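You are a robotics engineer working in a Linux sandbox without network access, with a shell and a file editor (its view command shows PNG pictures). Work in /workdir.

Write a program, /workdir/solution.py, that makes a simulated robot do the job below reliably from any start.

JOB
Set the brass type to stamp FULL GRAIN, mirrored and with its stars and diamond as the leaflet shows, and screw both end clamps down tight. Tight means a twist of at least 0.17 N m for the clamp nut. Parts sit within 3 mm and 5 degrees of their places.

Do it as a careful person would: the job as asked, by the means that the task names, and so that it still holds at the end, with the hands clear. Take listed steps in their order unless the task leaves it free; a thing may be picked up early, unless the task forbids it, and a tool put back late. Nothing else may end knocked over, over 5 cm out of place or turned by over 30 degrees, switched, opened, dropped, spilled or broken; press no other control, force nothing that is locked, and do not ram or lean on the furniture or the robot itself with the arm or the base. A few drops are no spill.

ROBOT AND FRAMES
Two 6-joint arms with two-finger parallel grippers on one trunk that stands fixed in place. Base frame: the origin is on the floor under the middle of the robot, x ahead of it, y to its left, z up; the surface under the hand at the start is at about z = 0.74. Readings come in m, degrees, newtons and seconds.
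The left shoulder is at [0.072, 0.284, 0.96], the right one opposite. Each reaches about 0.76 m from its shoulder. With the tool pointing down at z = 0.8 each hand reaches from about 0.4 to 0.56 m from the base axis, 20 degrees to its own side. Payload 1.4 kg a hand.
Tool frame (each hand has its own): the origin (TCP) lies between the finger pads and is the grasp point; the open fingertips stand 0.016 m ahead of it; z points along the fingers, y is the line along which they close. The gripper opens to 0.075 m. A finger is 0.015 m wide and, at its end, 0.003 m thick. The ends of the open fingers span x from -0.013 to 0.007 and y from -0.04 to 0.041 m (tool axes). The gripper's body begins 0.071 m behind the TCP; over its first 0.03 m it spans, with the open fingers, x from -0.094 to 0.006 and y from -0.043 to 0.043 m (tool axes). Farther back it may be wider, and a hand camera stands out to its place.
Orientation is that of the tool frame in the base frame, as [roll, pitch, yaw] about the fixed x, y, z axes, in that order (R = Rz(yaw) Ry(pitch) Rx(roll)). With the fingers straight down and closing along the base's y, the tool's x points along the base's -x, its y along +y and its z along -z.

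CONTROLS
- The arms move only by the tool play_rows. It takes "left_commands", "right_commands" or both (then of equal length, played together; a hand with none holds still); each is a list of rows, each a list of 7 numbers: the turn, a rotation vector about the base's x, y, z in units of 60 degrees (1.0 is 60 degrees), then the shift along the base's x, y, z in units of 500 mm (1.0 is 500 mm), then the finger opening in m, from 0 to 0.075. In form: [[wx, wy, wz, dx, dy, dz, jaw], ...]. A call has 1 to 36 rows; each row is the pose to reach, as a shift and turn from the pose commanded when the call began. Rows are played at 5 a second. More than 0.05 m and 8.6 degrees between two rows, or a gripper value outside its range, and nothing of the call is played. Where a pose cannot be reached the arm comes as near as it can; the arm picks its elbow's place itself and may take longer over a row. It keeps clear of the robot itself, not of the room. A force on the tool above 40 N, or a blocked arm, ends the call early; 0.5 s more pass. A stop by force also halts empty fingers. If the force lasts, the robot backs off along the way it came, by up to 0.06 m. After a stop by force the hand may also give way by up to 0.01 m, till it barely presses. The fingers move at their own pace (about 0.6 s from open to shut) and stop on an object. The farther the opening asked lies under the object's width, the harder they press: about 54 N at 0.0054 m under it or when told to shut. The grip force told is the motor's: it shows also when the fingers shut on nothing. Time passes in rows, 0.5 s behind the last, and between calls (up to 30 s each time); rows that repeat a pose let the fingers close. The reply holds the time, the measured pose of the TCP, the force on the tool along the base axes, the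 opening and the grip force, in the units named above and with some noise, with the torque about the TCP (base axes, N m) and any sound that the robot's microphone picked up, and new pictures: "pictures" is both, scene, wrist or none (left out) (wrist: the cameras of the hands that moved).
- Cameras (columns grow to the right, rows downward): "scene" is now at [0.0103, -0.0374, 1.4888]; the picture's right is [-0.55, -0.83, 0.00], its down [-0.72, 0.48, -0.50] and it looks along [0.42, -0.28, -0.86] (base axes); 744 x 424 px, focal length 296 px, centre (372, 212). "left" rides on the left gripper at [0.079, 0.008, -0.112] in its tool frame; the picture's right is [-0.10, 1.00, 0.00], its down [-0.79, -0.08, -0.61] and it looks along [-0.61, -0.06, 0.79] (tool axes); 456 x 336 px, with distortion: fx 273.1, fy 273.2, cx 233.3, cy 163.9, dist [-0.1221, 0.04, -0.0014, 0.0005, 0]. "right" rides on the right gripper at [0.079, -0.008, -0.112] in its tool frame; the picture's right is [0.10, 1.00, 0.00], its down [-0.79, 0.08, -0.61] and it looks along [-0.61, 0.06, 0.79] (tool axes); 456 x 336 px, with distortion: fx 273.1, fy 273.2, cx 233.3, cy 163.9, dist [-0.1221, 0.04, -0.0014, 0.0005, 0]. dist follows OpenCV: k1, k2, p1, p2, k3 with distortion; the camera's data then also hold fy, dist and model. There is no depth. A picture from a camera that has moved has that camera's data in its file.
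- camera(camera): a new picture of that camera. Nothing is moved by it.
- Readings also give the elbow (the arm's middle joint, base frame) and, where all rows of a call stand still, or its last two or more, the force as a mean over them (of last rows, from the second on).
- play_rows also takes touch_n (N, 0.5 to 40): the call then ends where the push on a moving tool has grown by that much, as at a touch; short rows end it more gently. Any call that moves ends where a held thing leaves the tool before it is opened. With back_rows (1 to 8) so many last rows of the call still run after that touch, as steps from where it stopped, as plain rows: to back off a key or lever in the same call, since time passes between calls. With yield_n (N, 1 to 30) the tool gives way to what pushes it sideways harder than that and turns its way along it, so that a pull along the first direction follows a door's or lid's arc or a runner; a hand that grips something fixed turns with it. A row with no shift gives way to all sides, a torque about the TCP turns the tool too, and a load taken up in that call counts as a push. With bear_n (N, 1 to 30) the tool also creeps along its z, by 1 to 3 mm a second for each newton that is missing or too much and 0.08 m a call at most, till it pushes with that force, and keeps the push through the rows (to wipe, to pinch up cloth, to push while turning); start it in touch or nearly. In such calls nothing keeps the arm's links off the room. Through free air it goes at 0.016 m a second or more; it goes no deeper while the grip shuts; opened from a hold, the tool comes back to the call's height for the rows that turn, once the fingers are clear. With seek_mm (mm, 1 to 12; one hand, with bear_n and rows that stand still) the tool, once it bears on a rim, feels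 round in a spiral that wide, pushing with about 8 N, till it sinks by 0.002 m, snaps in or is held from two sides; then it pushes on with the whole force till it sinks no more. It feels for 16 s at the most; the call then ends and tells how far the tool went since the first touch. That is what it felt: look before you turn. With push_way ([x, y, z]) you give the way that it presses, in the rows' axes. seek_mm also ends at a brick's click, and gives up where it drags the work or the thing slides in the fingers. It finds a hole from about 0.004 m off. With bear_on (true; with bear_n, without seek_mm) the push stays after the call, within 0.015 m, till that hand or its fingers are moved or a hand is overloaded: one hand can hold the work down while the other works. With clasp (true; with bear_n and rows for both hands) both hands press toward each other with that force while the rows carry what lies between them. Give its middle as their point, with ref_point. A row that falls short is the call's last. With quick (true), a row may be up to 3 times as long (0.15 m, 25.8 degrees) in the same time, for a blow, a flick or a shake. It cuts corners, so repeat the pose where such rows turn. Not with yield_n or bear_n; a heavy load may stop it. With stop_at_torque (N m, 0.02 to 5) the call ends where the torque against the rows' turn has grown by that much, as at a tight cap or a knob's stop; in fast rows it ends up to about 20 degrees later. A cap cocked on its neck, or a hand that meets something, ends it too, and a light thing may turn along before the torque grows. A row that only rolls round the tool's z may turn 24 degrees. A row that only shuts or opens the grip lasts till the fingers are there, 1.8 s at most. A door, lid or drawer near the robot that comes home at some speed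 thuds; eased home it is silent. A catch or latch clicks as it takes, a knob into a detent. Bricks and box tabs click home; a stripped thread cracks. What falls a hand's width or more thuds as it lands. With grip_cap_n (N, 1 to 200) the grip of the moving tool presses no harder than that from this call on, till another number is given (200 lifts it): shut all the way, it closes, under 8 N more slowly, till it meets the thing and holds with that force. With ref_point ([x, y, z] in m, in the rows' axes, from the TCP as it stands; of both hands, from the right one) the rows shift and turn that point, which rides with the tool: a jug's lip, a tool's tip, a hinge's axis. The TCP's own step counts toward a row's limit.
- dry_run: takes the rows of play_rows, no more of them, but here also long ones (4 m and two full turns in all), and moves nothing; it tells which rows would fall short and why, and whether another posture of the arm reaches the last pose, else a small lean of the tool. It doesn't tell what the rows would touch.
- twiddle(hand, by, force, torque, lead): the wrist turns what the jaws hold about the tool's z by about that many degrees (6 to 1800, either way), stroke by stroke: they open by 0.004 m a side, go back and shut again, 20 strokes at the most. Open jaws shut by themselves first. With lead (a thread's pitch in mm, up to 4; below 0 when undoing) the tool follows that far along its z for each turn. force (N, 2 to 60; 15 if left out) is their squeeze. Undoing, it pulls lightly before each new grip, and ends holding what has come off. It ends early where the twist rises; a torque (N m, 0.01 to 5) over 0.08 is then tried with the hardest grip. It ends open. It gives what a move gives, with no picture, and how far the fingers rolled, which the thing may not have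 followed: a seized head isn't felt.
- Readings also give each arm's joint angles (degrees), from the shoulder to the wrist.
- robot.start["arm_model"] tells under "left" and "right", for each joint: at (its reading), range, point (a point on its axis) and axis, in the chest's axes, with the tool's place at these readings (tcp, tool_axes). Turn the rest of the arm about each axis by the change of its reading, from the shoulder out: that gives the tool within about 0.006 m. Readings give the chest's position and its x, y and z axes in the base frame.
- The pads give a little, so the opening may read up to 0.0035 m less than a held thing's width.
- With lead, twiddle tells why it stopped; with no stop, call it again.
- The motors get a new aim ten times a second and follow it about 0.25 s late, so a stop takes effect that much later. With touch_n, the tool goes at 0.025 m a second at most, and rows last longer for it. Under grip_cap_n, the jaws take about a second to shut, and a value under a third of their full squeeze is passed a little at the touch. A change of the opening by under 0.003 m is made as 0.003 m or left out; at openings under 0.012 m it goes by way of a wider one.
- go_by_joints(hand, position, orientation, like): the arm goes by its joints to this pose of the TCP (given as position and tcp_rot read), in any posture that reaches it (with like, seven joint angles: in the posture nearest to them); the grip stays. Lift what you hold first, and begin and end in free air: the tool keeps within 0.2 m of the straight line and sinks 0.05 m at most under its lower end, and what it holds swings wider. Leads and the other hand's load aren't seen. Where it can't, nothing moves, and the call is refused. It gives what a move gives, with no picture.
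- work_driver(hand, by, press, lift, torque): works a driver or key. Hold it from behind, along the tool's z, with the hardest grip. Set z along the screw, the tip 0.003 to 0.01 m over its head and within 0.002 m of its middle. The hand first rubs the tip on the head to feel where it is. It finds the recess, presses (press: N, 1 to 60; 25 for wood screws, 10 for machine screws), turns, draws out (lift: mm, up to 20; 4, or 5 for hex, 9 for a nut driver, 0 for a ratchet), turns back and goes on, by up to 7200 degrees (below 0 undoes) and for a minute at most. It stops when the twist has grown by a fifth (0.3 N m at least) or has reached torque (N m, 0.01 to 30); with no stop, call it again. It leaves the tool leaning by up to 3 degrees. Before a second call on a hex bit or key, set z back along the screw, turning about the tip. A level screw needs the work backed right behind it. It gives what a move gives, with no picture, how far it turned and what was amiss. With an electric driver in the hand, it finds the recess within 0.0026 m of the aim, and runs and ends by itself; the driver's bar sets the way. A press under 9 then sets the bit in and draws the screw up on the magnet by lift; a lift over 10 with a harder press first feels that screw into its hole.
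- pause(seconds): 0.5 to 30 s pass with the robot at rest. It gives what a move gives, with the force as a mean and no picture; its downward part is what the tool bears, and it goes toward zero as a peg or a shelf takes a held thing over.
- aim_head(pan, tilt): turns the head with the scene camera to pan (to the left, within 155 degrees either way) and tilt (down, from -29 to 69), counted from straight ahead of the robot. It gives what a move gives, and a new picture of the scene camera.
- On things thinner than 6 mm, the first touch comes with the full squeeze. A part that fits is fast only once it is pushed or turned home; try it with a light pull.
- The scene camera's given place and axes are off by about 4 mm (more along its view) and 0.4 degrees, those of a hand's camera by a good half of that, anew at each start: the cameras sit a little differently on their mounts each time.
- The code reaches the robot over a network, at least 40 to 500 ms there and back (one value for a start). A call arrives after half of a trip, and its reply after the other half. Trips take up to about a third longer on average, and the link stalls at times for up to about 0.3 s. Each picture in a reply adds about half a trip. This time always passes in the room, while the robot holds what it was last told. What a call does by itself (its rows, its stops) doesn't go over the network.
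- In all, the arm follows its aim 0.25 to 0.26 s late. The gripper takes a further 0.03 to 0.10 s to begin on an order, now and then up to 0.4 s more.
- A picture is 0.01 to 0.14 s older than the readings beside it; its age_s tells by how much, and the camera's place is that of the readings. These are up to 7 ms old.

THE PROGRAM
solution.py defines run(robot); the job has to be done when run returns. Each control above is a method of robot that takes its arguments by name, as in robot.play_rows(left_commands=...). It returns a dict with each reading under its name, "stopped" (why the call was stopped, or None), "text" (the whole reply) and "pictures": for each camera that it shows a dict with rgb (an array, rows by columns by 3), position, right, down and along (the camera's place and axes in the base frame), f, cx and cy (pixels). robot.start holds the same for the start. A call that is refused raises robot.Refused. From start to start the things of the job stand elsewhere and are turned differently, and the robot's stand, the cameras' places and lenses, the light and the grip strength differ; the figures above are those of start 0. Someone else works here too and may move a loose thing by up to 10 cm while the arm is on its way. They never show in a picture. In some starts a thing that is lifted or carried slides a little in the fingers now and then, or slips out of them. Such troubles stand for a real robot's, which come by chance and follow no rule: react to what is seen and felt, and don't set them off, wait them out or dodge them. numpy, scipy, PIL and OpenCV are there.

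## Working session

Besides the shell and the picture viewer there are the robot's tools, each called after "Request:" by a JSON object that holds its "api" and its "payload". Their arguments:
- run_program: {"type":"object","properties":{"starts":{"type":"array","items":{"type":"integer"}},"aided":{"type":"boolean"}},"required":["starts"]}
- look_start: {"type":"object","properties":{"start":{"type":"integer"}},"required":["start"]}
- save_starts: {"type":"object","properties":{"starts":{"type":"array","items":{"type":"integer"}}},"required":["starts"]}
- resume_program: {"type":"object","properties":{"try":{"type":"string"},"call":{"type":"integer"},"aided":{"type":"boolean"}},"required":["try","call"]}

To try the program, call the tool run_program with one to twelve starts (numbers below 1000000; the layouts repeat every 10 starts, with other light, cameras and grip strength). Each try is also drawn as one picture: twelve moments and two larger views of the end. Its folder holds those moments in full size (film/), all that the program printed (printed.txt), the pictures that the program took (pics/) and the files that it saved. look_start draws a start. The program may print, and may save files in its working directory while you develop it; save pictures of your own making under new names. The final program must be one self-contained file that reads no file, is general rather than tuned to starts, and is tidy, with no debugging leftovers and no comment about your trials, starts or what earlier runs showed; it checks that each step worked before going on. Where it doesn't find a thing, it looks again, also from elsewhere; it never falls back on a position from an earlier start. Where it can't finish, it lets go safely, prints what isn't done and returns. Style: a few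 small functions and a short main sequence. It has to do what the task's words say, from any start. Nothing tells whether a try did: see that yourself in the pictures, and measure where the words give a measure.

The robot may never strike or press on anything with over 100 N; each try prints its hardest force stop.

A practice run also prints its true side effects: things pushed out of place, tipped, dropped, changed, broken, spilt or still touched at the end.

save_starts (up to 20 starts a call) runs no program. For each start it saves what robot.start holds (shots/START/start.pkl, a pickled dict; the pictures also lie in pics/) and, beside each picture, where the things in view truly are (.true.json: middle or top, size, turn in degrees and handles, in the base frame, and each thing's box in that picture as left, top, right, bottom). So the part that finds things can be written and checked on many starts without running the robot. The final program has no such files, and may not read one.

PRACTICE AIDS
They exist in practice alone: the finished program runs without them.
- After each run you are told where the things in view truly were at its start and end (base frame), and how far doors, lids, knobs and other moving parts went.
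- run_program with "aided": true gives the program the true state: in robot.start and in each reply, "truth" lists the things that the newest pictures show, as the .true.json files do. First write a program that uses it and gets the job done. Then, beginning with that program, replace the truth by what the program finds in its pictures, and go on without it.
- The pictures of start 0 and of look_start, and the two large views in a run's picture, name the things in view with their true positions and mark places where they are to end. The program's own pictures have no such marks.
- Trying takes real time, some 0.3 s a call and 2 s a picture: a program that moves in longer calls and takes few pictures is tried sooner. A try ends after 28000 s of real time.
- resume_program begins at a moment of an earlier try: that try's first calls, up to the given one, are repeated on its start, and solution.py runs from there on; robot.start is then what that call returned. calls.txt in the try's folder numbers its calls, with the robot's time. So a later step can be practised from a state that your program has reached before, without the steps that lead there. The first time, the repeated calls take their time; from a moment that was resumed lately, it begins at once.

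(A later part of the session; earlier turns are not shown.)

```bash
cd /workdir && ls && wc -l src/*.py && cat mk.sh lg.sh && cat src/a_base.py src/b_shapes.py
```

```text
__pycache__
body.py
cal0.py
cal1.py
cal2.py
cal3.py
dev.py
ds
dump.py
geo1.py
geo2.py
gl1.py
gl2.py
glyphs.pkl
hp.pkl
kin.py
lg.sh
lib0.py
mk.sh
mont.py
old
out.txt
pics
replay.py
rp
runs
runs_005_start12.pkl
runs_005_start5.pkl
seg0.py
shots
solution.py
src
start0
t0.py
t1.py
t10.py
t11.py
t12.py
t13.py
t14.py
t15.py
t16.py
t17.py
t18.py
t19.py
t2.py
t20.py
t21.py
t22.py
t3.py
t4.py
t5.py
t6.py
t7.py
t8.py
t9.py
v
vis0.py
zoom.py
  117 src/a_base.py
  152 src/b_shapes.py
  235 src/c_see.py
   83 src/d_arm.py
   64 src/e_find.py
  152 src/f_bench.py
  137 src/g_move.py
  107 src/h_plan.py
  209 src/i_job.py
   32 src/x_exp.py
   59 src/x_survey.py
   84 src/z_dev.py
 1431 total
#!/bin/bash
# mk.sh [run checkpoint] : builds the practice version of solution.py
cd /workdir/src; cat a_base.py b_shapes.py c_see.py d_arm.py e_find.py f_bench.py g_move.py h_plan.py i_job.py z_dev.py > ../solution.py
if [ -n "$1" ]; then echo "RESUME = ('$1', $2)" >> ../solution.py; grep "CHECKPOINT $2\$" ../runs/$1/out.txt; fi
python3 -m py_compile ../solution.py
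#!/bin/bash
# lg.sh run [from-pattern] : the log without routine looks
awk "/${2:-PLAN}/{p=1} p" /workdir/runs/$1*/out.txt | grep -v 'look [a-z]* [0-9.]*s *\(holder\)\?\( \?[a-zA-Z]*\*\)\? *$' | grep -v 'changed by as much' | cut -c1-${3:-170}
"""Sets FULL GRAIN in the type holder and screws both end clamps down.

Lengths are in mm and angles in degrees; poses are 4 x 4 matrices. The arms' readings are some
degrees off, so a Kalman filter learns their errors, together with the places of the things, from
the edges that the hand cameras see. Every grasp is planned against a model of the table.
"""
import functools
import itertools
from collections import namedtuple

import cv2
import numpy as np
from numpy.linalg import inv, norm
from scipy.spatial import ConvexHull
from scipy.spatial.transform import Rotation

TABLE_Z = 740.0


class Trouble(Exception):
    """A step did not work out."""


# ---------------------------------------------------------------- poses

def pose(xyz=(0, 0, 0), turn=(0, 0, 0)):
    """The pose with this position and this rotation vector."""
    m = np.eye(4)
    m[:3, :3] = cv2.Rodrigues(np.radians(np.array(turn, float)))[0]
    m[:3, 3] = xyz
    return m


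def six(m):
    """Position and rotation vector of a pose."""
    return np.r_[m[:3, 3], Rotation.from_matrix(m[:3, :3]).as_rotvec(degrees=True)]


def spin(axis, angle):
    """The turn about the x, y or z axis (0, 1, 2), for one angle or for many."""
    a = np.radians(angle)
    m = np.tile(np.eye(4), np.shape(a) + (1, 1))
    i, j = (axis + 1) % 3, (axis + 2) % 3
    m[..., i, i] = m[..., j, j] = np.cos(a)
    m[..., j, i], m[..., i, j] = np.sin(a), -np.sin(a)
    return m


def shift(x=0.0, y=0.0, z=0.0):
    m = np.eye(4)
    m[:3, 3] = x, y, z
    return m


def nudged(m, change):
    """The pose shifted, and turned about its own origin, along the outer axes."""
    out = pose(turn=change[3:]) @ m
    out[:3, 3] = m[:3, 3] + change[:3]
    return out


def between(a, b):
    """The change that nudges pose a to pose b."""
    return np.r_[b[:3, 3] - a[:3, 3], six(b @ inv(a))[3:]]


def apply(m, points):
    return points @ np.swapaxes(m[..., :3, :3], -1, -2) + (m[:3, 3] if m.ndim == 2 else m[..., None, :3, 3])


def heading(m):
    return np.degrees(np.arctan2(m[1, 0], m[0, 0]))


def unit(v):
    return v / (norm(v, axis=-1, keepdims=True) + 1e-12)


# ---------------------------------------------------------------- kinematics

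DOWN = spin(1, 180)
AXES = 2, 1, 1, 1, 2, 0
LINKS = [shift(20), shift(z=264) @ spin(1, -90), shift(245, 0, 60), shift(74.1), shift(),
         spin(1, 90) @ shift(44, 0, 166.2)]
LOWEST, HIGHEST = np.array([[-120, -60, 32, -86, -80, -115], [120, 115, 165, 86, 80, 115.0]])


def chain(root, q):
    """The frames of the six joints and, last, that of the tool."""
    frames = [root]
    for k in range(6):
        frames.append(frames[-1] @ spin(AXES[k], q[..., k]) @ LINKS[k])
    return frames


def joints(root, tool):
    """The joint angles for one or many poses of the tool; the elbow is under 15 if out of reach."""
    tool = inv(root) @ tool
    wrist = tool[..., :3, 3] - 44 * tool[..., :3, 0] - 166.2 * tool[..., :3, 2]
    yaw = np.degrees(np.arctan2(wrist[..., 1], wrist[..., 0]))
    hand = spin(2, -yaw) @ tool
    side, pitch = np.arcsin(hand[..., 1, 2]), np.arctan2(-hand[..., 2, 2], hand[..., 0, 2])
    out = np.hypot(wrist[..., 0], wrist[..., 1]) - 20 - 74.1 * np.cos(pitch)
    up = wrist[..., 2] + 74.1 * np.sin(pitch)
    upper, fore = 264, np.hypot(245, 60)
    bend = np.arccos(np.clip((out ** 2 + up ** 2 - upper ** 2 - fore ** 2) / (2 * upper * fore), -1, 1))
    lift = np.arctan2(out, up) - np.arctan2(fore * np.sin(bend), upper + fore * np.cos(bend))
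    elbow = bend + np.arctan2(60, 245)
    rest = spin(2, -np.degrees(side)) @ spin(1, -np.degrees(pitch)) @ hand
    roll = np.arctan2(rest[..., 2, 1], rest[..., 1, 1])
    return np.stack([yaw, *np.degrees([lift, elbow, pitch - lift - elbow + np.pi / 2, side, roll])], -1)


def leeway(q):
    """How far the joints are from the ends of their useful ranges."""
    return np.minimum(q - LOWEST, HIGHEST - q).min(-1)

# ---------------------------------------------------------------- shapes

TABLE, DARK, STEEL, FLANK, BRASS, GLYPH, CAP, WOOD, PAPER, UNKNOWN = range(10)
# How each stuff shows in the features of a picture: its cool or warm tint, and whether it is also bright.
LOOKS = np.float32([(0, 0), (1, 0), (.3, 0), (.4, 0), (-1, 0), (-1, 1.5), (.9, 1), (-1, .3), (.8, 0), (0, 0)])
CONTRAST = np.zeros((10, 10, 3), np.float32)  # Colour weights that rise by about 1 from one stuff to the other.
for (_a, _b), _w in {(BRASS, TABLE): (0, 0, 1), (BRASS, STEEL): (0, 0, 1.6), (BRASS, DARK): (-5, 0, 5),
                     (BRASS, GLYPH): (0, 1, 0), (DARK, TABLE): (1.1, .4, -.5), (DARK, STEEL): (.6, .6, .6),
                     (DARK, CAP): (.4, .4, .4), (TABLE, CAP): (-1.5, 0, 2), (WOOD, TABLE): (0, 0, 1.2),
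                     (TABLE, PAPER): (-2.5, 0, 2.5), (BRASS, FLANK): (-2, 0, 3)}.items():
    CONTRAST[_a, _b], CONTRAST[_b, _a] = _w, np.negative(_w)


def prism(outline, low, high):
    return np.array([(x, y, z) for z in (low, high) for x, y in outline], float)


def box(xs, ys, zs):
    return np.array(list(itertools.product(xs, ys, zs)), float)


def ring(x, y, radius, corners=16):
    a = np.arange(corners) * 2 * np.pi / corners
    return np.c_[x + radius * np.cos(a), y + radius * np.sin(a)]


class Shape:
    """Convex solids (corners, stuff), and outlines on their tops (outline, height, stuff inside, outside)."""

    def __init__(self, solids, marks=(), step=2.0):
        self.solids, self.marks = [corners for corners, _ in solids], marks
        self.stuff = np.array([stuff for _, stuff in solids])
        self.corners = np.vstack(self.solids)
        self.middle = (self.corners.min(0) + self.corners.max(0)) / 2
        self.radius = norm(self.corners - self.middle, axis=1).max()
        hulls = [ConvexHull(corners) for corners in self.solids]
        faces = [np.unique(hull.equations.round(5), axis=0) for hull in hulls]
        self.planes = np.array([np.resize(f, (max(map(len, faces)), 4)) for f in faces])
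        lines = [(*line, k, self.stuff[k], -1) for k, hull in enumerate(hulls) for line in self.creases(hull)]
        for outline, z, inner, outer in marks:
            way = np.sign(cv2.contourArea(np.float32(outline), True))
            corners = np.c_[outline, np.full(len(outline), z)]
            for a, b in zip(corners, np.roll(corners, -1, 0)):
                out = unit(np.cross(b - a, (0, 0, way)))
                lines.append((a, b, out * 1e-6 + (0, 0, 1), out * 1e-6 - (0, 0, 1), -1, inner, outer))
        samples = [(a + (b - a) * (k + .5) / n, unit(b - a), *rest) for a, b, *rest in lines
                   for n in [max(1, int(norm(b - a) / step))] for k in range(n)]
        self.at, self.along, self.face1, self.face2, self.owner, self.inner, self.outer = map(np.array, zip(*samples))

    @staticmethod
    def creases(hull):
        for k, (facet, others) in enumerate(zip(hull.simplices, hull.neighbors)):
            for opposite, other in enumerate(others):
                one, two = hull.equations[[k, other], :3]
                if other > k and one @ two < 0.999:
                    yield *hull.points[np.delete(facet, opposite)], one, two

    def hits(self, eye, rays):
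        """For each ray and solid, at how many ray lengths the ray enters it."""
        slope = (rays @ self.planes[..., :3].reshape(-1, 3).T).reshape(len(rays), *self.planes.shape[:2])
        steps = -(self.planes[..., :3] @ eye + self.planes[..., 3]) / (slope + 1e-12)
        enter, leave = np.where(slope < 0, steps, -np.inf).max(2), np.where(slope < 0, np.inf, steps).min(2)
        return np.where((enter < leave) & (enter > 0), enter, np.inf)

    def distance(self, points):
        """About how far the points lie outside the shape."""
        return (points @ self.planes[..., :3].reshape(-1, 3).T + self.planes[..., 3].ravel()).reshape(
            len(points), *self.planes.shape[:2]).max(2).min(1)


# Width of each type, and its sign as it prints (outlines in 0.096 mm, holes after a bar).
TYPES = {
    'star': (12, '0,54 12,21 47,27 24,0 47,-27 12,-21 0,-54 -12,-21 -47,-27 -24,0 -47,27 -12,21'),
    'diamond': (9, '0,52 33,0 0,-52 -33,0'),
    'F': (13, '-52,-70 -52,70 52,70 52,47 -23,47 -23,4 50,4 50,-19 -23,-19 -23,-70'),
    'U': (14, '-61,70 -32,70 -32,-16 -24,-40 0,-49 24,-40 32,-16 32,70 61,70 61,-17 53,-47 32,-66 0,-72 '
              '-32,-66 -53,-47 -61,-17'),
    'L': (13, '-52,70 -23,70 -23,-47 52,-47 52,-70 -52,-70'),
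    'G': (15, '64,34 48,60 4,72 -35,64 -60,39 -68,0 -60,-39 -35,-64 4,-72 40,-66 68,-48 68,4 6,4 6,-18 42,-18 '
              '42,-37 4,-49 -28,-36 -39,0 -28,36 4,49 27,43 38,27'),
    'R': (16, '-64,-70 -64,70 10,70 37,65 54,49 59,27 52,3 27,-12 64,-70 31,-70 -1,-16 -35,-16 -35,-70|'
              '-35,6 7,6 24,12 29,26 24,41 6,47 -35,47'),
    'A': (16, '-68,-70 -17,70 17,70 68,-70 39,-70 26,-34 -26,-34 -39,-70|-19,-12 0,48 19,-12'),
    'I': (8, '-15,-70 -15,70 15,70 15,-70'),
    'N': (14, '-60,-70 -60,70 -26,70 34,-38 34,70 60,70 60,-70 26,-70 -34,38 -34,-70'),
    'E': (14, '-57,-70 -57,70 53,70 53,47 -28,47 -28,12 47,12 47,-10 -28,-10 -28,-47 57,-47 57,-70'),
    'T': (15, '-60,70 60,70 60,47 15,47 15,-70 -15,-70 -15,47 -60,47'),
    'O': (16, '0,72 37,64 61,39 70,0 61,-39 37,-64 0,-72 -37,-64 -61,-39 -70,0 -61,39 -37,64|'
              '0,49 30,36 40,0 30,-36 0,-49 -30,-36 -40,0 -30,36')}
TEXT = ['star', *'FULL', 'diamond', *'GRAIN', 'star']
TYPE_HEIGHT, SHOULDER = 23.0, 21.3
BASE_TOP, FLOOR, WALL_TOP, CHANNEL_END, STUD, STUD_TOP = 12.0, 34.0, 42.0, 79.0, 118.0, 33.5
FOOT, HOLE = 4.5, 14.0
PAD_FRONT, PAD_BACK, TIP = 7.0, -3.5, 16.0


def glyph(name):
    """The mirrored outlines of a sign, as seen on its type from above."""
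    return [np.array([p.split(',') for p in loop.split()], float) * (-.096, .096) for loop in TYPES[name][1].split('|')]


def type_shape(name):
    half = TYPES[name][0] / 2
    return Shape([(box((-half, half), (-10, 10), (0, SHOULDER)), BRASS)],
                 [(loop, TYPE_HEIGHT, *((BRASS, GLYPH) if k else (GLYPH, BRASS))) for k, loop in enumerate(glyph(name))])


def holder_shape():
    solids = [(box((-137.7, 137.7), (-29.7, 29.7), (0, BASE_TOP)), DARK)]
    for ys, top in ((-10.5, 10.5), FLOOR), ((-16.4, -10.5), WALL_TOP), ((10.5, 16.4), WALL_TOP):
        solids += [(box((-CHANNEL_END, CHANNEL_END), ys, zs), stuff)
                   for zs, stuff in (((BASE_TOP, top - .2), FLANK), ((top - .2, top), STEEL))]
    solids += [(prism(ring(x, 0, 3, 10), BASE_TOP, STUD_TOP), STEEL) for x in (-STUD, STUD)]
    return Shape(solids, [(ring(x, y, 3.5, 8), BASE_TOP + 1, STEEL, DARK) for x in (-68, 68) for y in (-24, 24)], step=3)


def finger_solids(side, opening):
    """A finger in the tool frame: its pointed end and its thick root."""
    levels = [(TIP, PAD_BACK, 0, 2.85), (-11, -28.3, .3, 7.6), (-46, -85, 4, 22)]
    rings = [box((PAD_FRONT, back), side * (opening / 2 + np.array(ys)), (z,)) for z, back, *ys in levels]
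    return [np.vstack(rings[:2]), np.vstack(rings[1:])]


def fingers(opening):
    return Shape([pair for side in (1, -1) for pair in zip(finger_solids(side, opening), (DARK, UNKNOWN))], step=1.5)


@functools.cache
def hand_points(shut, opened):
    """Points all over the hand, with the room that its fingers sweep between two openings."""
    points = [(x, side * y, z) for z in (16, 14, 12, 9, 6, 3, 0, -4, -8, -13, -19, -26, -35, -46) for side in (1, -1)
              for back, thick in [[np.interp(z, (-46, -11, TIP), ends) for ends in ((-85, -28.3, PAD_BACK), (22, 7.6, 2.85))]]
              for x in np.linspace(back, PAD_FRONT, 4 + (16 - z) // 8) for y in np.linspace(shut / 2, opened / 2 + thick, 3)]
    return np.vstack([points, box(np.linspace(-98, 10, 7), np.linspace(-62, 62, 8), (-55, -105)),
                      apply(shift(85, 0, -118) @ spin(1, -38), box((-22, 0, 22), (-26, -9, 9, 26), (-22, -7, 7, 22))),
                      box((20, 35, 50), (-10, 10), [-95]), box((-85, -44, -3), (-40, 0, 40), (-170, -240))])


SHAPES = {name: type_shape(name) for name in TYPES}
SHAPES['holder'] = holder_shape()
SHAPES['clamp'] = Shape([(box((-25, -21), (-11, 11), (FOOT, 34)), DARK), (box((-25, 25), (-11, 11), (0, FOOT)), DARK)])
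SHAPES['nut'] = Shape([(prism(ring(0, 0, 12.2), 10, 22), STEEL), (prism(ring(0, 0, 6), 0, 10), STEEL)],
                      [(ring(0, 0, 11.8), 22, CAP, TABLE), (ring(0, 0, 3.3, 12), 22, DARK, CAP)])

SHAPES['board'] = Shape([(box((-82, 82), (-85, 85), (0, 13)), WOOD), (box((-73, 73), (-76, 76), (13, 32)), UNKNOWN)], step=5)
SHAPES['leaflet'] = Shape([(apply(spin(0, -32), box((-212, 212), (0, 3), (z, z + 24))), PAPER if z < 80 else UNKNOWN)
                           for z in range(0, 310, 24)], step=10)
SHAPES['chest'] = Shape([(box((-150, 151), (-420, 420), (0, 153)), UNKNOWN)], step=500)
SHAPES['surroundings'] = Shape([(box(*sides), UNKNOWN) for sides in (
    ((-900, -385), (-120, 130), (0, 80)), ((-900, -385), (130, 600), (0, 255)), ((570, 900), (-600, 600), (0, 255)))], step=500)
PARTS = TEXT + ['clamp', 'nut'] * 2
PERIOD = dict.fromkeys(SHAPES, 360) | dict.fromkeys(['star', 'diamond', *'INO'], 180) | {'nut': 15}  # Of the symmetry.
```

```bash
cd /workdir && cat src/c_see.py src/d_arm.py
```

```text
# ---------------------------------------------------------------- estimation

class Belief:
    """Mean and covariance of everything that is estimated."""

    def __init__(self):
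        self.x, self.cov = np.zeros(0), np.zeros((0, 0))

    def add(self, sigma, mean=0.0):
        known = len(self.x)
        self.x = np.r_[self.x, np.zeros(len(sigma)) + mean]
        self.cov = np.pad(self.cov, (0, len(sigma)))
        self.cov[known:, known:] = np.diag(np.square(sigma))
        return np.arange(known, len(self.x))

    def forget(self, slots, keep, sigma):
        self.x[slots] *= keep
        self.cov[slots] *= keep
        self.cov[:, slots] *= keep
        self.cov[slots, slots] += (1 - keep ** 2) * np.square(sigma)

    def spread(self, function, slots):
        """For a pose that depends on these slots: its covariance, and the filter's gain for it."""
        centre = function(self.x)
        steps = np.eye(len(self.x))[slots] * 0.01
        slope = np.array([between(centre, function(self.x + step)) for step in steps]).T * 100
        cross = self.cov[:, slots] @ slope.T
        own = slope @ cross[slots] + np.diag(np.square([.08, .08, .2, .1, .1, .1]))
        return own, cross @ inv(own)


class Thing:
    """A thing that lies on the table, sits on another thing (its base), or rides in the tool frame of an arm."""

    def __init__(self, belief, name, place, sigma, shape=None):
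        self.belief, self.name, self.shape = belief, name, shape or SHAPES[name]
        self.own, self.seen, self.clarity = belief.add(sigma), None, np.inf
        self.put(place, sigma)

    def put(self, place, sigma, arm=None, base=None):
        self.belief.forget(self.own, 0, sigma)
        self.guess, self.arm, self.base = place, arm, base
        self.slots = np.r_[self.own, base.own] if base else self.own

    def at(self, x=None):
        place = nudged(self.guess, (self.belief.x if x is None else x)[self.own])
        return self.base.at(x) @ place if self.base else place

    def loosen(self, sigma):
        """Allows for it having shifted by about this much."""
        self.belief.cov[self.own, self.own] += np.square(sigma)


# ---------------------------------------------------------------- pictures

Fit = namedtuple('Fit', 'share change cov')  # The share of edges that agree, less a toll for a great change.


def sample(image, pixels):
    flat = np.float32(pixels).reshape(len(pixels), -1, 2)
    found = cv2.remap(image, flat, None, cv2.INTER_CUBIC, borderMode=cv2.BORDER_REPLICATE)
    return found.reshape(pixels.shape[:-1] + image.shape[2:])


def fill(image, outline, value, border=0):
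    outline = np.int32(np.round(np.clip(outline, -3e4, 3e4) * 16))
    cv2.fillPoly(image, [outline], value, shift=4)
    if border:
        cv2.polylines(image, [outline], True, value, int(2 * border), shift=4)


class View:
    """A picture, in linear colours in which the table is white, with the pose of its camera."""

    def __init__(self, belief, picture, eye, slots, arm=None):
        self.belief, self.eye, self.slots, self.arm = belief, eye, slots, arm
        self.focal = np.array([picture['f'], picture.get('fy', picture['f'])])
        self.centre, self.lens = np.array([picture['cx'], picture['cy']]), np.array(picture.get('dist', [0.0] * 5))
        self.colour = (np.float32(picture['rgb']) / 255) ** 2.2
        self.free = np.zeros(self.colour.shape[:2], np.uint8)
        self.free[4:-4, 4:-4] = 1

    def balance(self, pixels):
        """Scales the colours by those of the table, which most of these pixels show."""
        colours = sample(self.colour, pixels[self.shows(pixels)])
        light = colours.sum(1)
        self.colour /= np.median(colours[light >= np.percentile(light, 50)], 0)
        red, green, blue = np.moveaxis(cv2.GaussianBlur(self.colour, (0, 0), .6), -1, 0)
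        tint = np.clip(9 * (blue - red) / (red + green + blue + .1), -1, 1)
        self.features = np.dstack([tint, tint ** 2 * np.clip(3 * green - 1.2, 0, 1.5)])

    def pixels(self, points):
        """Where points of the camera's frame show."""
        x, y = np.moveaxis(points[..., :2] / np.maximum(points[..., 2:], 1), -1, 0)
        k1, k2, p1, p2, _ = self.lens
        r2 = np.minimum(x * x + y * y, 2)
        gain = 1 + k1 * r2 + k2 * r2 * r2
        bent = x * gain + 2 * p1 * x * y + p2 * (r2 + 2 * x * x), y * gain + p1 * (r2 + 2 * y * y) + 2 * p2 * x * y
        return np.stack(bent, -1) * self.focal + self.centre

    def rays(self, pixels):
        flat = cv2.undistortPoints(((pixels - self.centre) / self.focal).reshape(-1, 1, 2), np.eye(3), self.lens)
        return np.c_[flat[:, 0], np.ones(len(flat))]

    def ground(self, pixels, height):
        """Where these pixels lie in the base frame, at this height above the table."""
        eye = self.eye(self.belief.x)
        rays = self.rays(pixels) @ eye[:3, :3].T
        return eye[:3, 3] + rays * (TABLE_Z + height - eye[2, 3]) / np.minimum(rays[:, 2:], -.01)

    def clarity(self, point):
        """How many pixels a millimetre of a level face there takes up, at the least."""
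        sight = self.eye(self.belief.x)[:3, 3] - point
        return self.focal[0] * sight[2] / (sight @ sight)

    def cover(self, bodies, border):
        """Which pixels the bodies (shape, pose) cover, with a border."""
        rows, columns = self.free.shape
        grid = np.mgrid[.5:columns:2, .5:rows:2].T
        mask = np.isfinite(cast(bodies, self.rays(grid))[0]).reshape(grid.shape[:2])
        return cv2.dilate(np.uint8(mask).repeat(2, 0).repeat(2, 1), np.ones((2 * border + 1,) * 2)) > 0

    def shows(self, pixels):
        u, v = np.moveaxis(np.clip(pixels, 0, np.array(self.free.shape[::-1]) - 1).round().astype(int), -1, 0)
        return self.free[v, u] > 0

    def relative(self, thing, x):
        """The pose of a thing in the camera's frame."""
        return inv(self.arm.mount(x) if thing.arm else self.eye(x)) @ thing.at(x)

    def bodies(self, things, skip=None):
        """Shapes and poses of the things in the camera's frame."""
        back, mount = inv(self.eye(self.belief.x)), inv(self.arm.mount(self.belief.x)) if self.arm else None
        return [(thing.shape, (mount if thing.arm else back) @ thing.at())
                for thing in things if thing is not skip and thing.arm in (None, self.arm)]


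def cast(bodies, rays):
    """Depth and stuff of the first of the bodies (shape, pose) that each ray of the camera meets."""
    depth, stuff, ways = np.full(len(rays), np.inf), np.full(len(rays), TABLE), unit(rays)
    for shape, place in bodies:
        middle = apply(place, shape.middle)
        near = np.flatnonzero(middle @ middle - np.maximum(ways @ middle, 0) ** 2 < shape.radius ** 2)
        if not len(near):
            continue
        hits = shape.hits(inv(place)[:3, 3], rays[near] @ place[:3, :3])
        first = hits.min(1) < depth[near]
        depth[near[first]], stuff[near[first]] = hits.min(1)[first], shape.stuff[hits.argmin(1)[first]]
    return depth, stuff


def edges(view, shape, place, others):
    """The edges of a shape that show well: pixels, normals, colour weights and how they move with the pose."""
    turn, points = place[:3, :3].T, apply(place, shape.at)
    rim = ((shape.face1 @ turn) * points).sum(1) * ((shape.face2 @ turn) * points).sum(1) < 0
    k = np.flatnonzero(rim & view.shows(view.pixels(points)) & (points[:, 2] > 30))
    points, out = points[k], unit(np.cross(shape.along[k] @ turn, points[k]))
    out *= np.sign((out * ((shape.face1[k] + shape.face2[k]) @ turn)).sum(1, keepdims=True))
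    own = shape.hits(inv(place)[:3, 3], points @ turn.T)
    own[shape.owner[k, None] == np.arange(own.shape[1])] = np.inf
    clear = np.minimum(own.min(1), cast(others, points)[0]) > 1 - 0.7 / points[:, 2]
    depth, beyond = cast([(shape, place)] + others, points + out * points[:, 2:] * 2 / view.focal[0])
    weights = CONTRAST[shape.inner[k], np.where(shape.outer[k] < 0, beyond, shape.outer[k])]
    good = clear & (depth > 1 - 4 / points[:, 2]) & weights.any(1)
    points, out, k = points[good], out[good], k[good]
    pixels = view.pixels(points)
    normals = unit(view.pixels(points + shape.along[k] @ turn * .01) - pixels)[:, ::-1] * (1, -1)
    normals *= np.sign(((view.pixels(points + out * .01) - pixels) * normals).sum(1, keepdims=True))
    moves = [np.eye(3)[i] if i < 3 else np.cross(np.radians(np.eye(3)[i - 3]), points - place[:3, 3]) for i in range(6)]
    return pixels, normals, weights[good], np.stack([view.pixels(points + m * .01) - pixels for m in moves], -1) * 100


def snap(view, pixels, normals, weights, reach):
    """How far along each normal the edge lies, and how strong it is."""
    steps = np.arange(-reach - 1, reach + 1.01, .5)
    line = pixels[:, None] + steps[:, None] * normals[:, None]
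    aside = normals[:, None, ::-1] * (.6, -.6)
    profile = np.einsum('nsc,nc->ns', sample(view.colour, line + aside) + sample(view.colour, line - aside), weights)
    rise, steps = (profile[:, 4:] + profile[:, 3:-1] - profile[:, 1:-3] - profile[:, :-4]) / 6, steps[2:-2]
    peaks = np.where((rise[:, 1:-1] >= rise[:, :-2]) & (rise[:, 1:-1] >= rise[:, 2:]), rise[:, 1:-1], 0)
    rows, k = np.arange(len(rise)), (peaks * np.exp(-.5 * (steps[1:-1] / reach) ** 2)).argmax(1)
    before, peak, after = (rise[rows, k + i] for i in range(3))
    return steps[k + 1] + np.clip((before - after) / np.minimum(before - 2 * peak + after, -1e-9), -1, 1) / 4, peaks[rows, k]


def rough_fit(view, found, prior, boldness):
    """The change of pose that puts the edges on contrast, by sampling ever more closely."""
    pixels, normals, weights, moves = (a[::max(1, len(a) // 120)] for a in found)
    mean, cov, chance = np.zeros(6), prior * boldness, np.random.default_rng(0)
    for _ in range(9):
        width = np.sqrt(np.einsum('nik,kl,nil->n', moves, cov, moves).mean())
        if width < 1.5:
            break
        gap = np.clip(width / 3, 1.5, 6)
        soft = cv2.GaussianBlur(np.minimum(view.colour, 1.3), (0, 0), gap / 2)
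        tries = chance.multivariate_normal(mean, cov, 500)
        spots = pixels + np.einsum('nik,mk->mni', moves, tries)
        rise = ((sample(soft, spots + gap * normals) - sample(soft, spots - gap * normals)) * weights).sum(2)
        score = np.where(view.shows(spots), np.tanh(rise * 3), .2).mean(1)
        best = tries[np.argsort(-score + .004 * ((tries @ inv(prior)) * tries).sum(1))[:25]]
        mean, cov = best.mean(0), np.cov(best.T) + cov * .1
    return mean


def fine_fit(view, shape, place, prior, others, change):
    """Draws the edges of a shape to those of the picture, beginning with a change of its pose."""
    stiff = np.pad(inv(prior), (0, 1))
    stiff[6, 6] = 0.3 ** -2  # The last unknown is how far light spills over dark edges.
    for reach in (4, 2.5, 2):
        pixels, normals, weights, moves = edges(view, shape, nudged(place, change), others)
        if len(pixels) < 10:
            return Fit(0, change, prior)
        offset, strength = snap(view, pixels, normals, weights, reach)
        slope = np.c_[np.einsum('nik,ni->nk', moves, normals), np.sign(weights.sum(1))]
        wanted, miss = offset + slope[:, :6] @ change, offset
        for scale in (reach / 2, reach / 3, reach / 4, reach / 4):
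            trust = np.clip(strength / .05 - .5, 0, 1) / (1 + (miss / scale) ** 2) / (.12 * max(1, len(miss) / 30))
            cov = inv(stiff + (slope.T * trust) @ slope)
            solved = cov @ (slope.T * trust) @ wanted
            miss = wanted - slope @ solved
        change = solved[:6]
    return Fit(np.mean((strength > .04) & (abs(miss) < 1)) - change @ inv(prior) @ change / 150, change, cov[:6, :6])


def fit(view, shape, place, prior, others):
    """The best fit of a shape to the picture; None if it is hidden."""
    found, fits = edges(view, shape, place, others), []
    if len(found[0]) < 10:
        return None
    for boldness in 1, .2, 2.5, .5, 0:
        start = rough_fit(view, found, prior, boldness)
        fits.append(fine_fit(view, shape, place, prior, others, start))
        if fits[-1].share > .85 or not start.any() and boldness >= 1:
            break
    return max(fits, key=lambda one: one.share)
# ---------------------------------------------------------------- arms

SLACK = [.5, .5, .4, .12, .12, .12]  # What the error model leaves over at one pose.


def read_pose(reply, side):
    m = shift(*np.multiply(reply[side + '_position'], 1000))
    m[:3, :3] = Rotation.from_euler('xyz', reply[side + '_tcp_rot'], degrees=True).as_matrix()
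    return m


def camera_pose(picture):
    m = shift(*np.multiply(picture['position'], 1000))
    m[:3, :3] = Rotation.from_matrix(np.c_[picture['right'], picture['down'], picture['along']]).as_matrix()
    return m


class ArmModel:
    """Tells where an arm's tool and camera truly are, given what its motors read."""

    def __init__(self, belief, side):
        self.belief, self.side, sign = belief, side, 1 if side == 'left' else -1
        self.root = shift(60, 300 * sign, 960)
        self.nominal_mount = shift(79.5, 7.8 * sign, -111.7) @ spin(2, 90 + 5.6 * sign) @ spin(0, -37.7)
        self.root_slots = belief.add([6, 6, 6, .6, .6, .6], [0, 0, 0, 0, -.75, 0])
        self.joint_slots = belief.add([2, 2, 2, 2.5, 3, 4])
        self.sag_slots = belief.add([0, .15, .2, .3, .5, 0], [0, 0, 0, .5, .8, 0])
        self.tool_slots = belief.add([.7, .7, .7, .3, .3, .3])
        self.slack_slots = belief.add(SLACK)
        self.mount_slots = belief.add([2.2, 1.8, 2.5, .25, .25, .25])
        self.slots = np.arange(self.root_slots[0], self.mount_slots[-1] + 1)
        self.usual = belief.x[self.slots], np.sqrt(belief.cov[self.slots, self.slots])

    def forget(self):
        """Drops what has been learnt about the joints."""
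        mean, sigma = self.usual
        self.belief.forget(self.slots[:-6], 0, sigma[:-6])
        self.belief.x[self.slots[:-6]] = mean[:-6]

    def loads(self, q):
        """The torques of the arm's own weight on its joints."""
        frames = chain(self.root, q)
        spots = [frame[..., :3, 3] for frame in frames]
        masses = [(1.3, (spots[1] + spots[2]) / 2), (1.0, (spots[2] + spots[3]) / 2), (.7, spots[4]),
                  (.8, (frames[6] @ shift(-40, 0, -80))[..., :3, 3])]
        torques = np.zeros_like(q)
        for k in range(1, 5):
            moment = sum(np.cross(at - spots[k], (0, 0, -.0098 * mass)) for mass, at in masses[k - 1:])
            torques[..., k] = (moment * frames[k][..., :3, AXES[k]]).sum(-1)
        return torques

    def truth(self, reading):
        """The true pose of the tool at this reading, as a function of the estimates."""
        q = joints(self.root, reading)
        loads = self.loads(q)

        def tool(x):
            bent = q + x[self.joint_slots] + x[self.sag_slots] * loads
            end = chain(nudged(self.root, x[self.root_slots]), bent)[-1] @ nudged(np.eye(4), x[self.tool_slots])
            return nudged(end, x[self.slack_slots])
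        return tool

    def angles(self, tool):
        """What the joints read when the tool truly is at one or many poses."""
        x = self.belief.x
        bent = joints(nudged(self.root, x[self.root_slots]), tool @ inv(nudged(np.eye(4), x[self.tool_slots])))
        q = bent - x[self.joint_slots]
        return q - x[self.sag_slots] * self.loads(q)

    def reading_for(self, tool):
        reading = chain(self.root, self.angles(tool))[-1]
        return reading @ inv(self.truth(reading)(self.belief.x)) @ tool

    def mount(self, x):
        return nudged(self.nominal_mount, x[self.mount_slots])

    def view(self, picture, reading, opening):
        """The picture of the hand's camera, with the gripper masked out."""
        tool = self.truth(reading)
        view = View(self.belief, picture, lambda x: tool(x) @ self.mount(x), self.slots, self)
        view.free[view.cover([(fingers(opening), inv(self.mount(self.belief.x)))], 3)] = 0
        view.free[240:] = 0
        return view
```

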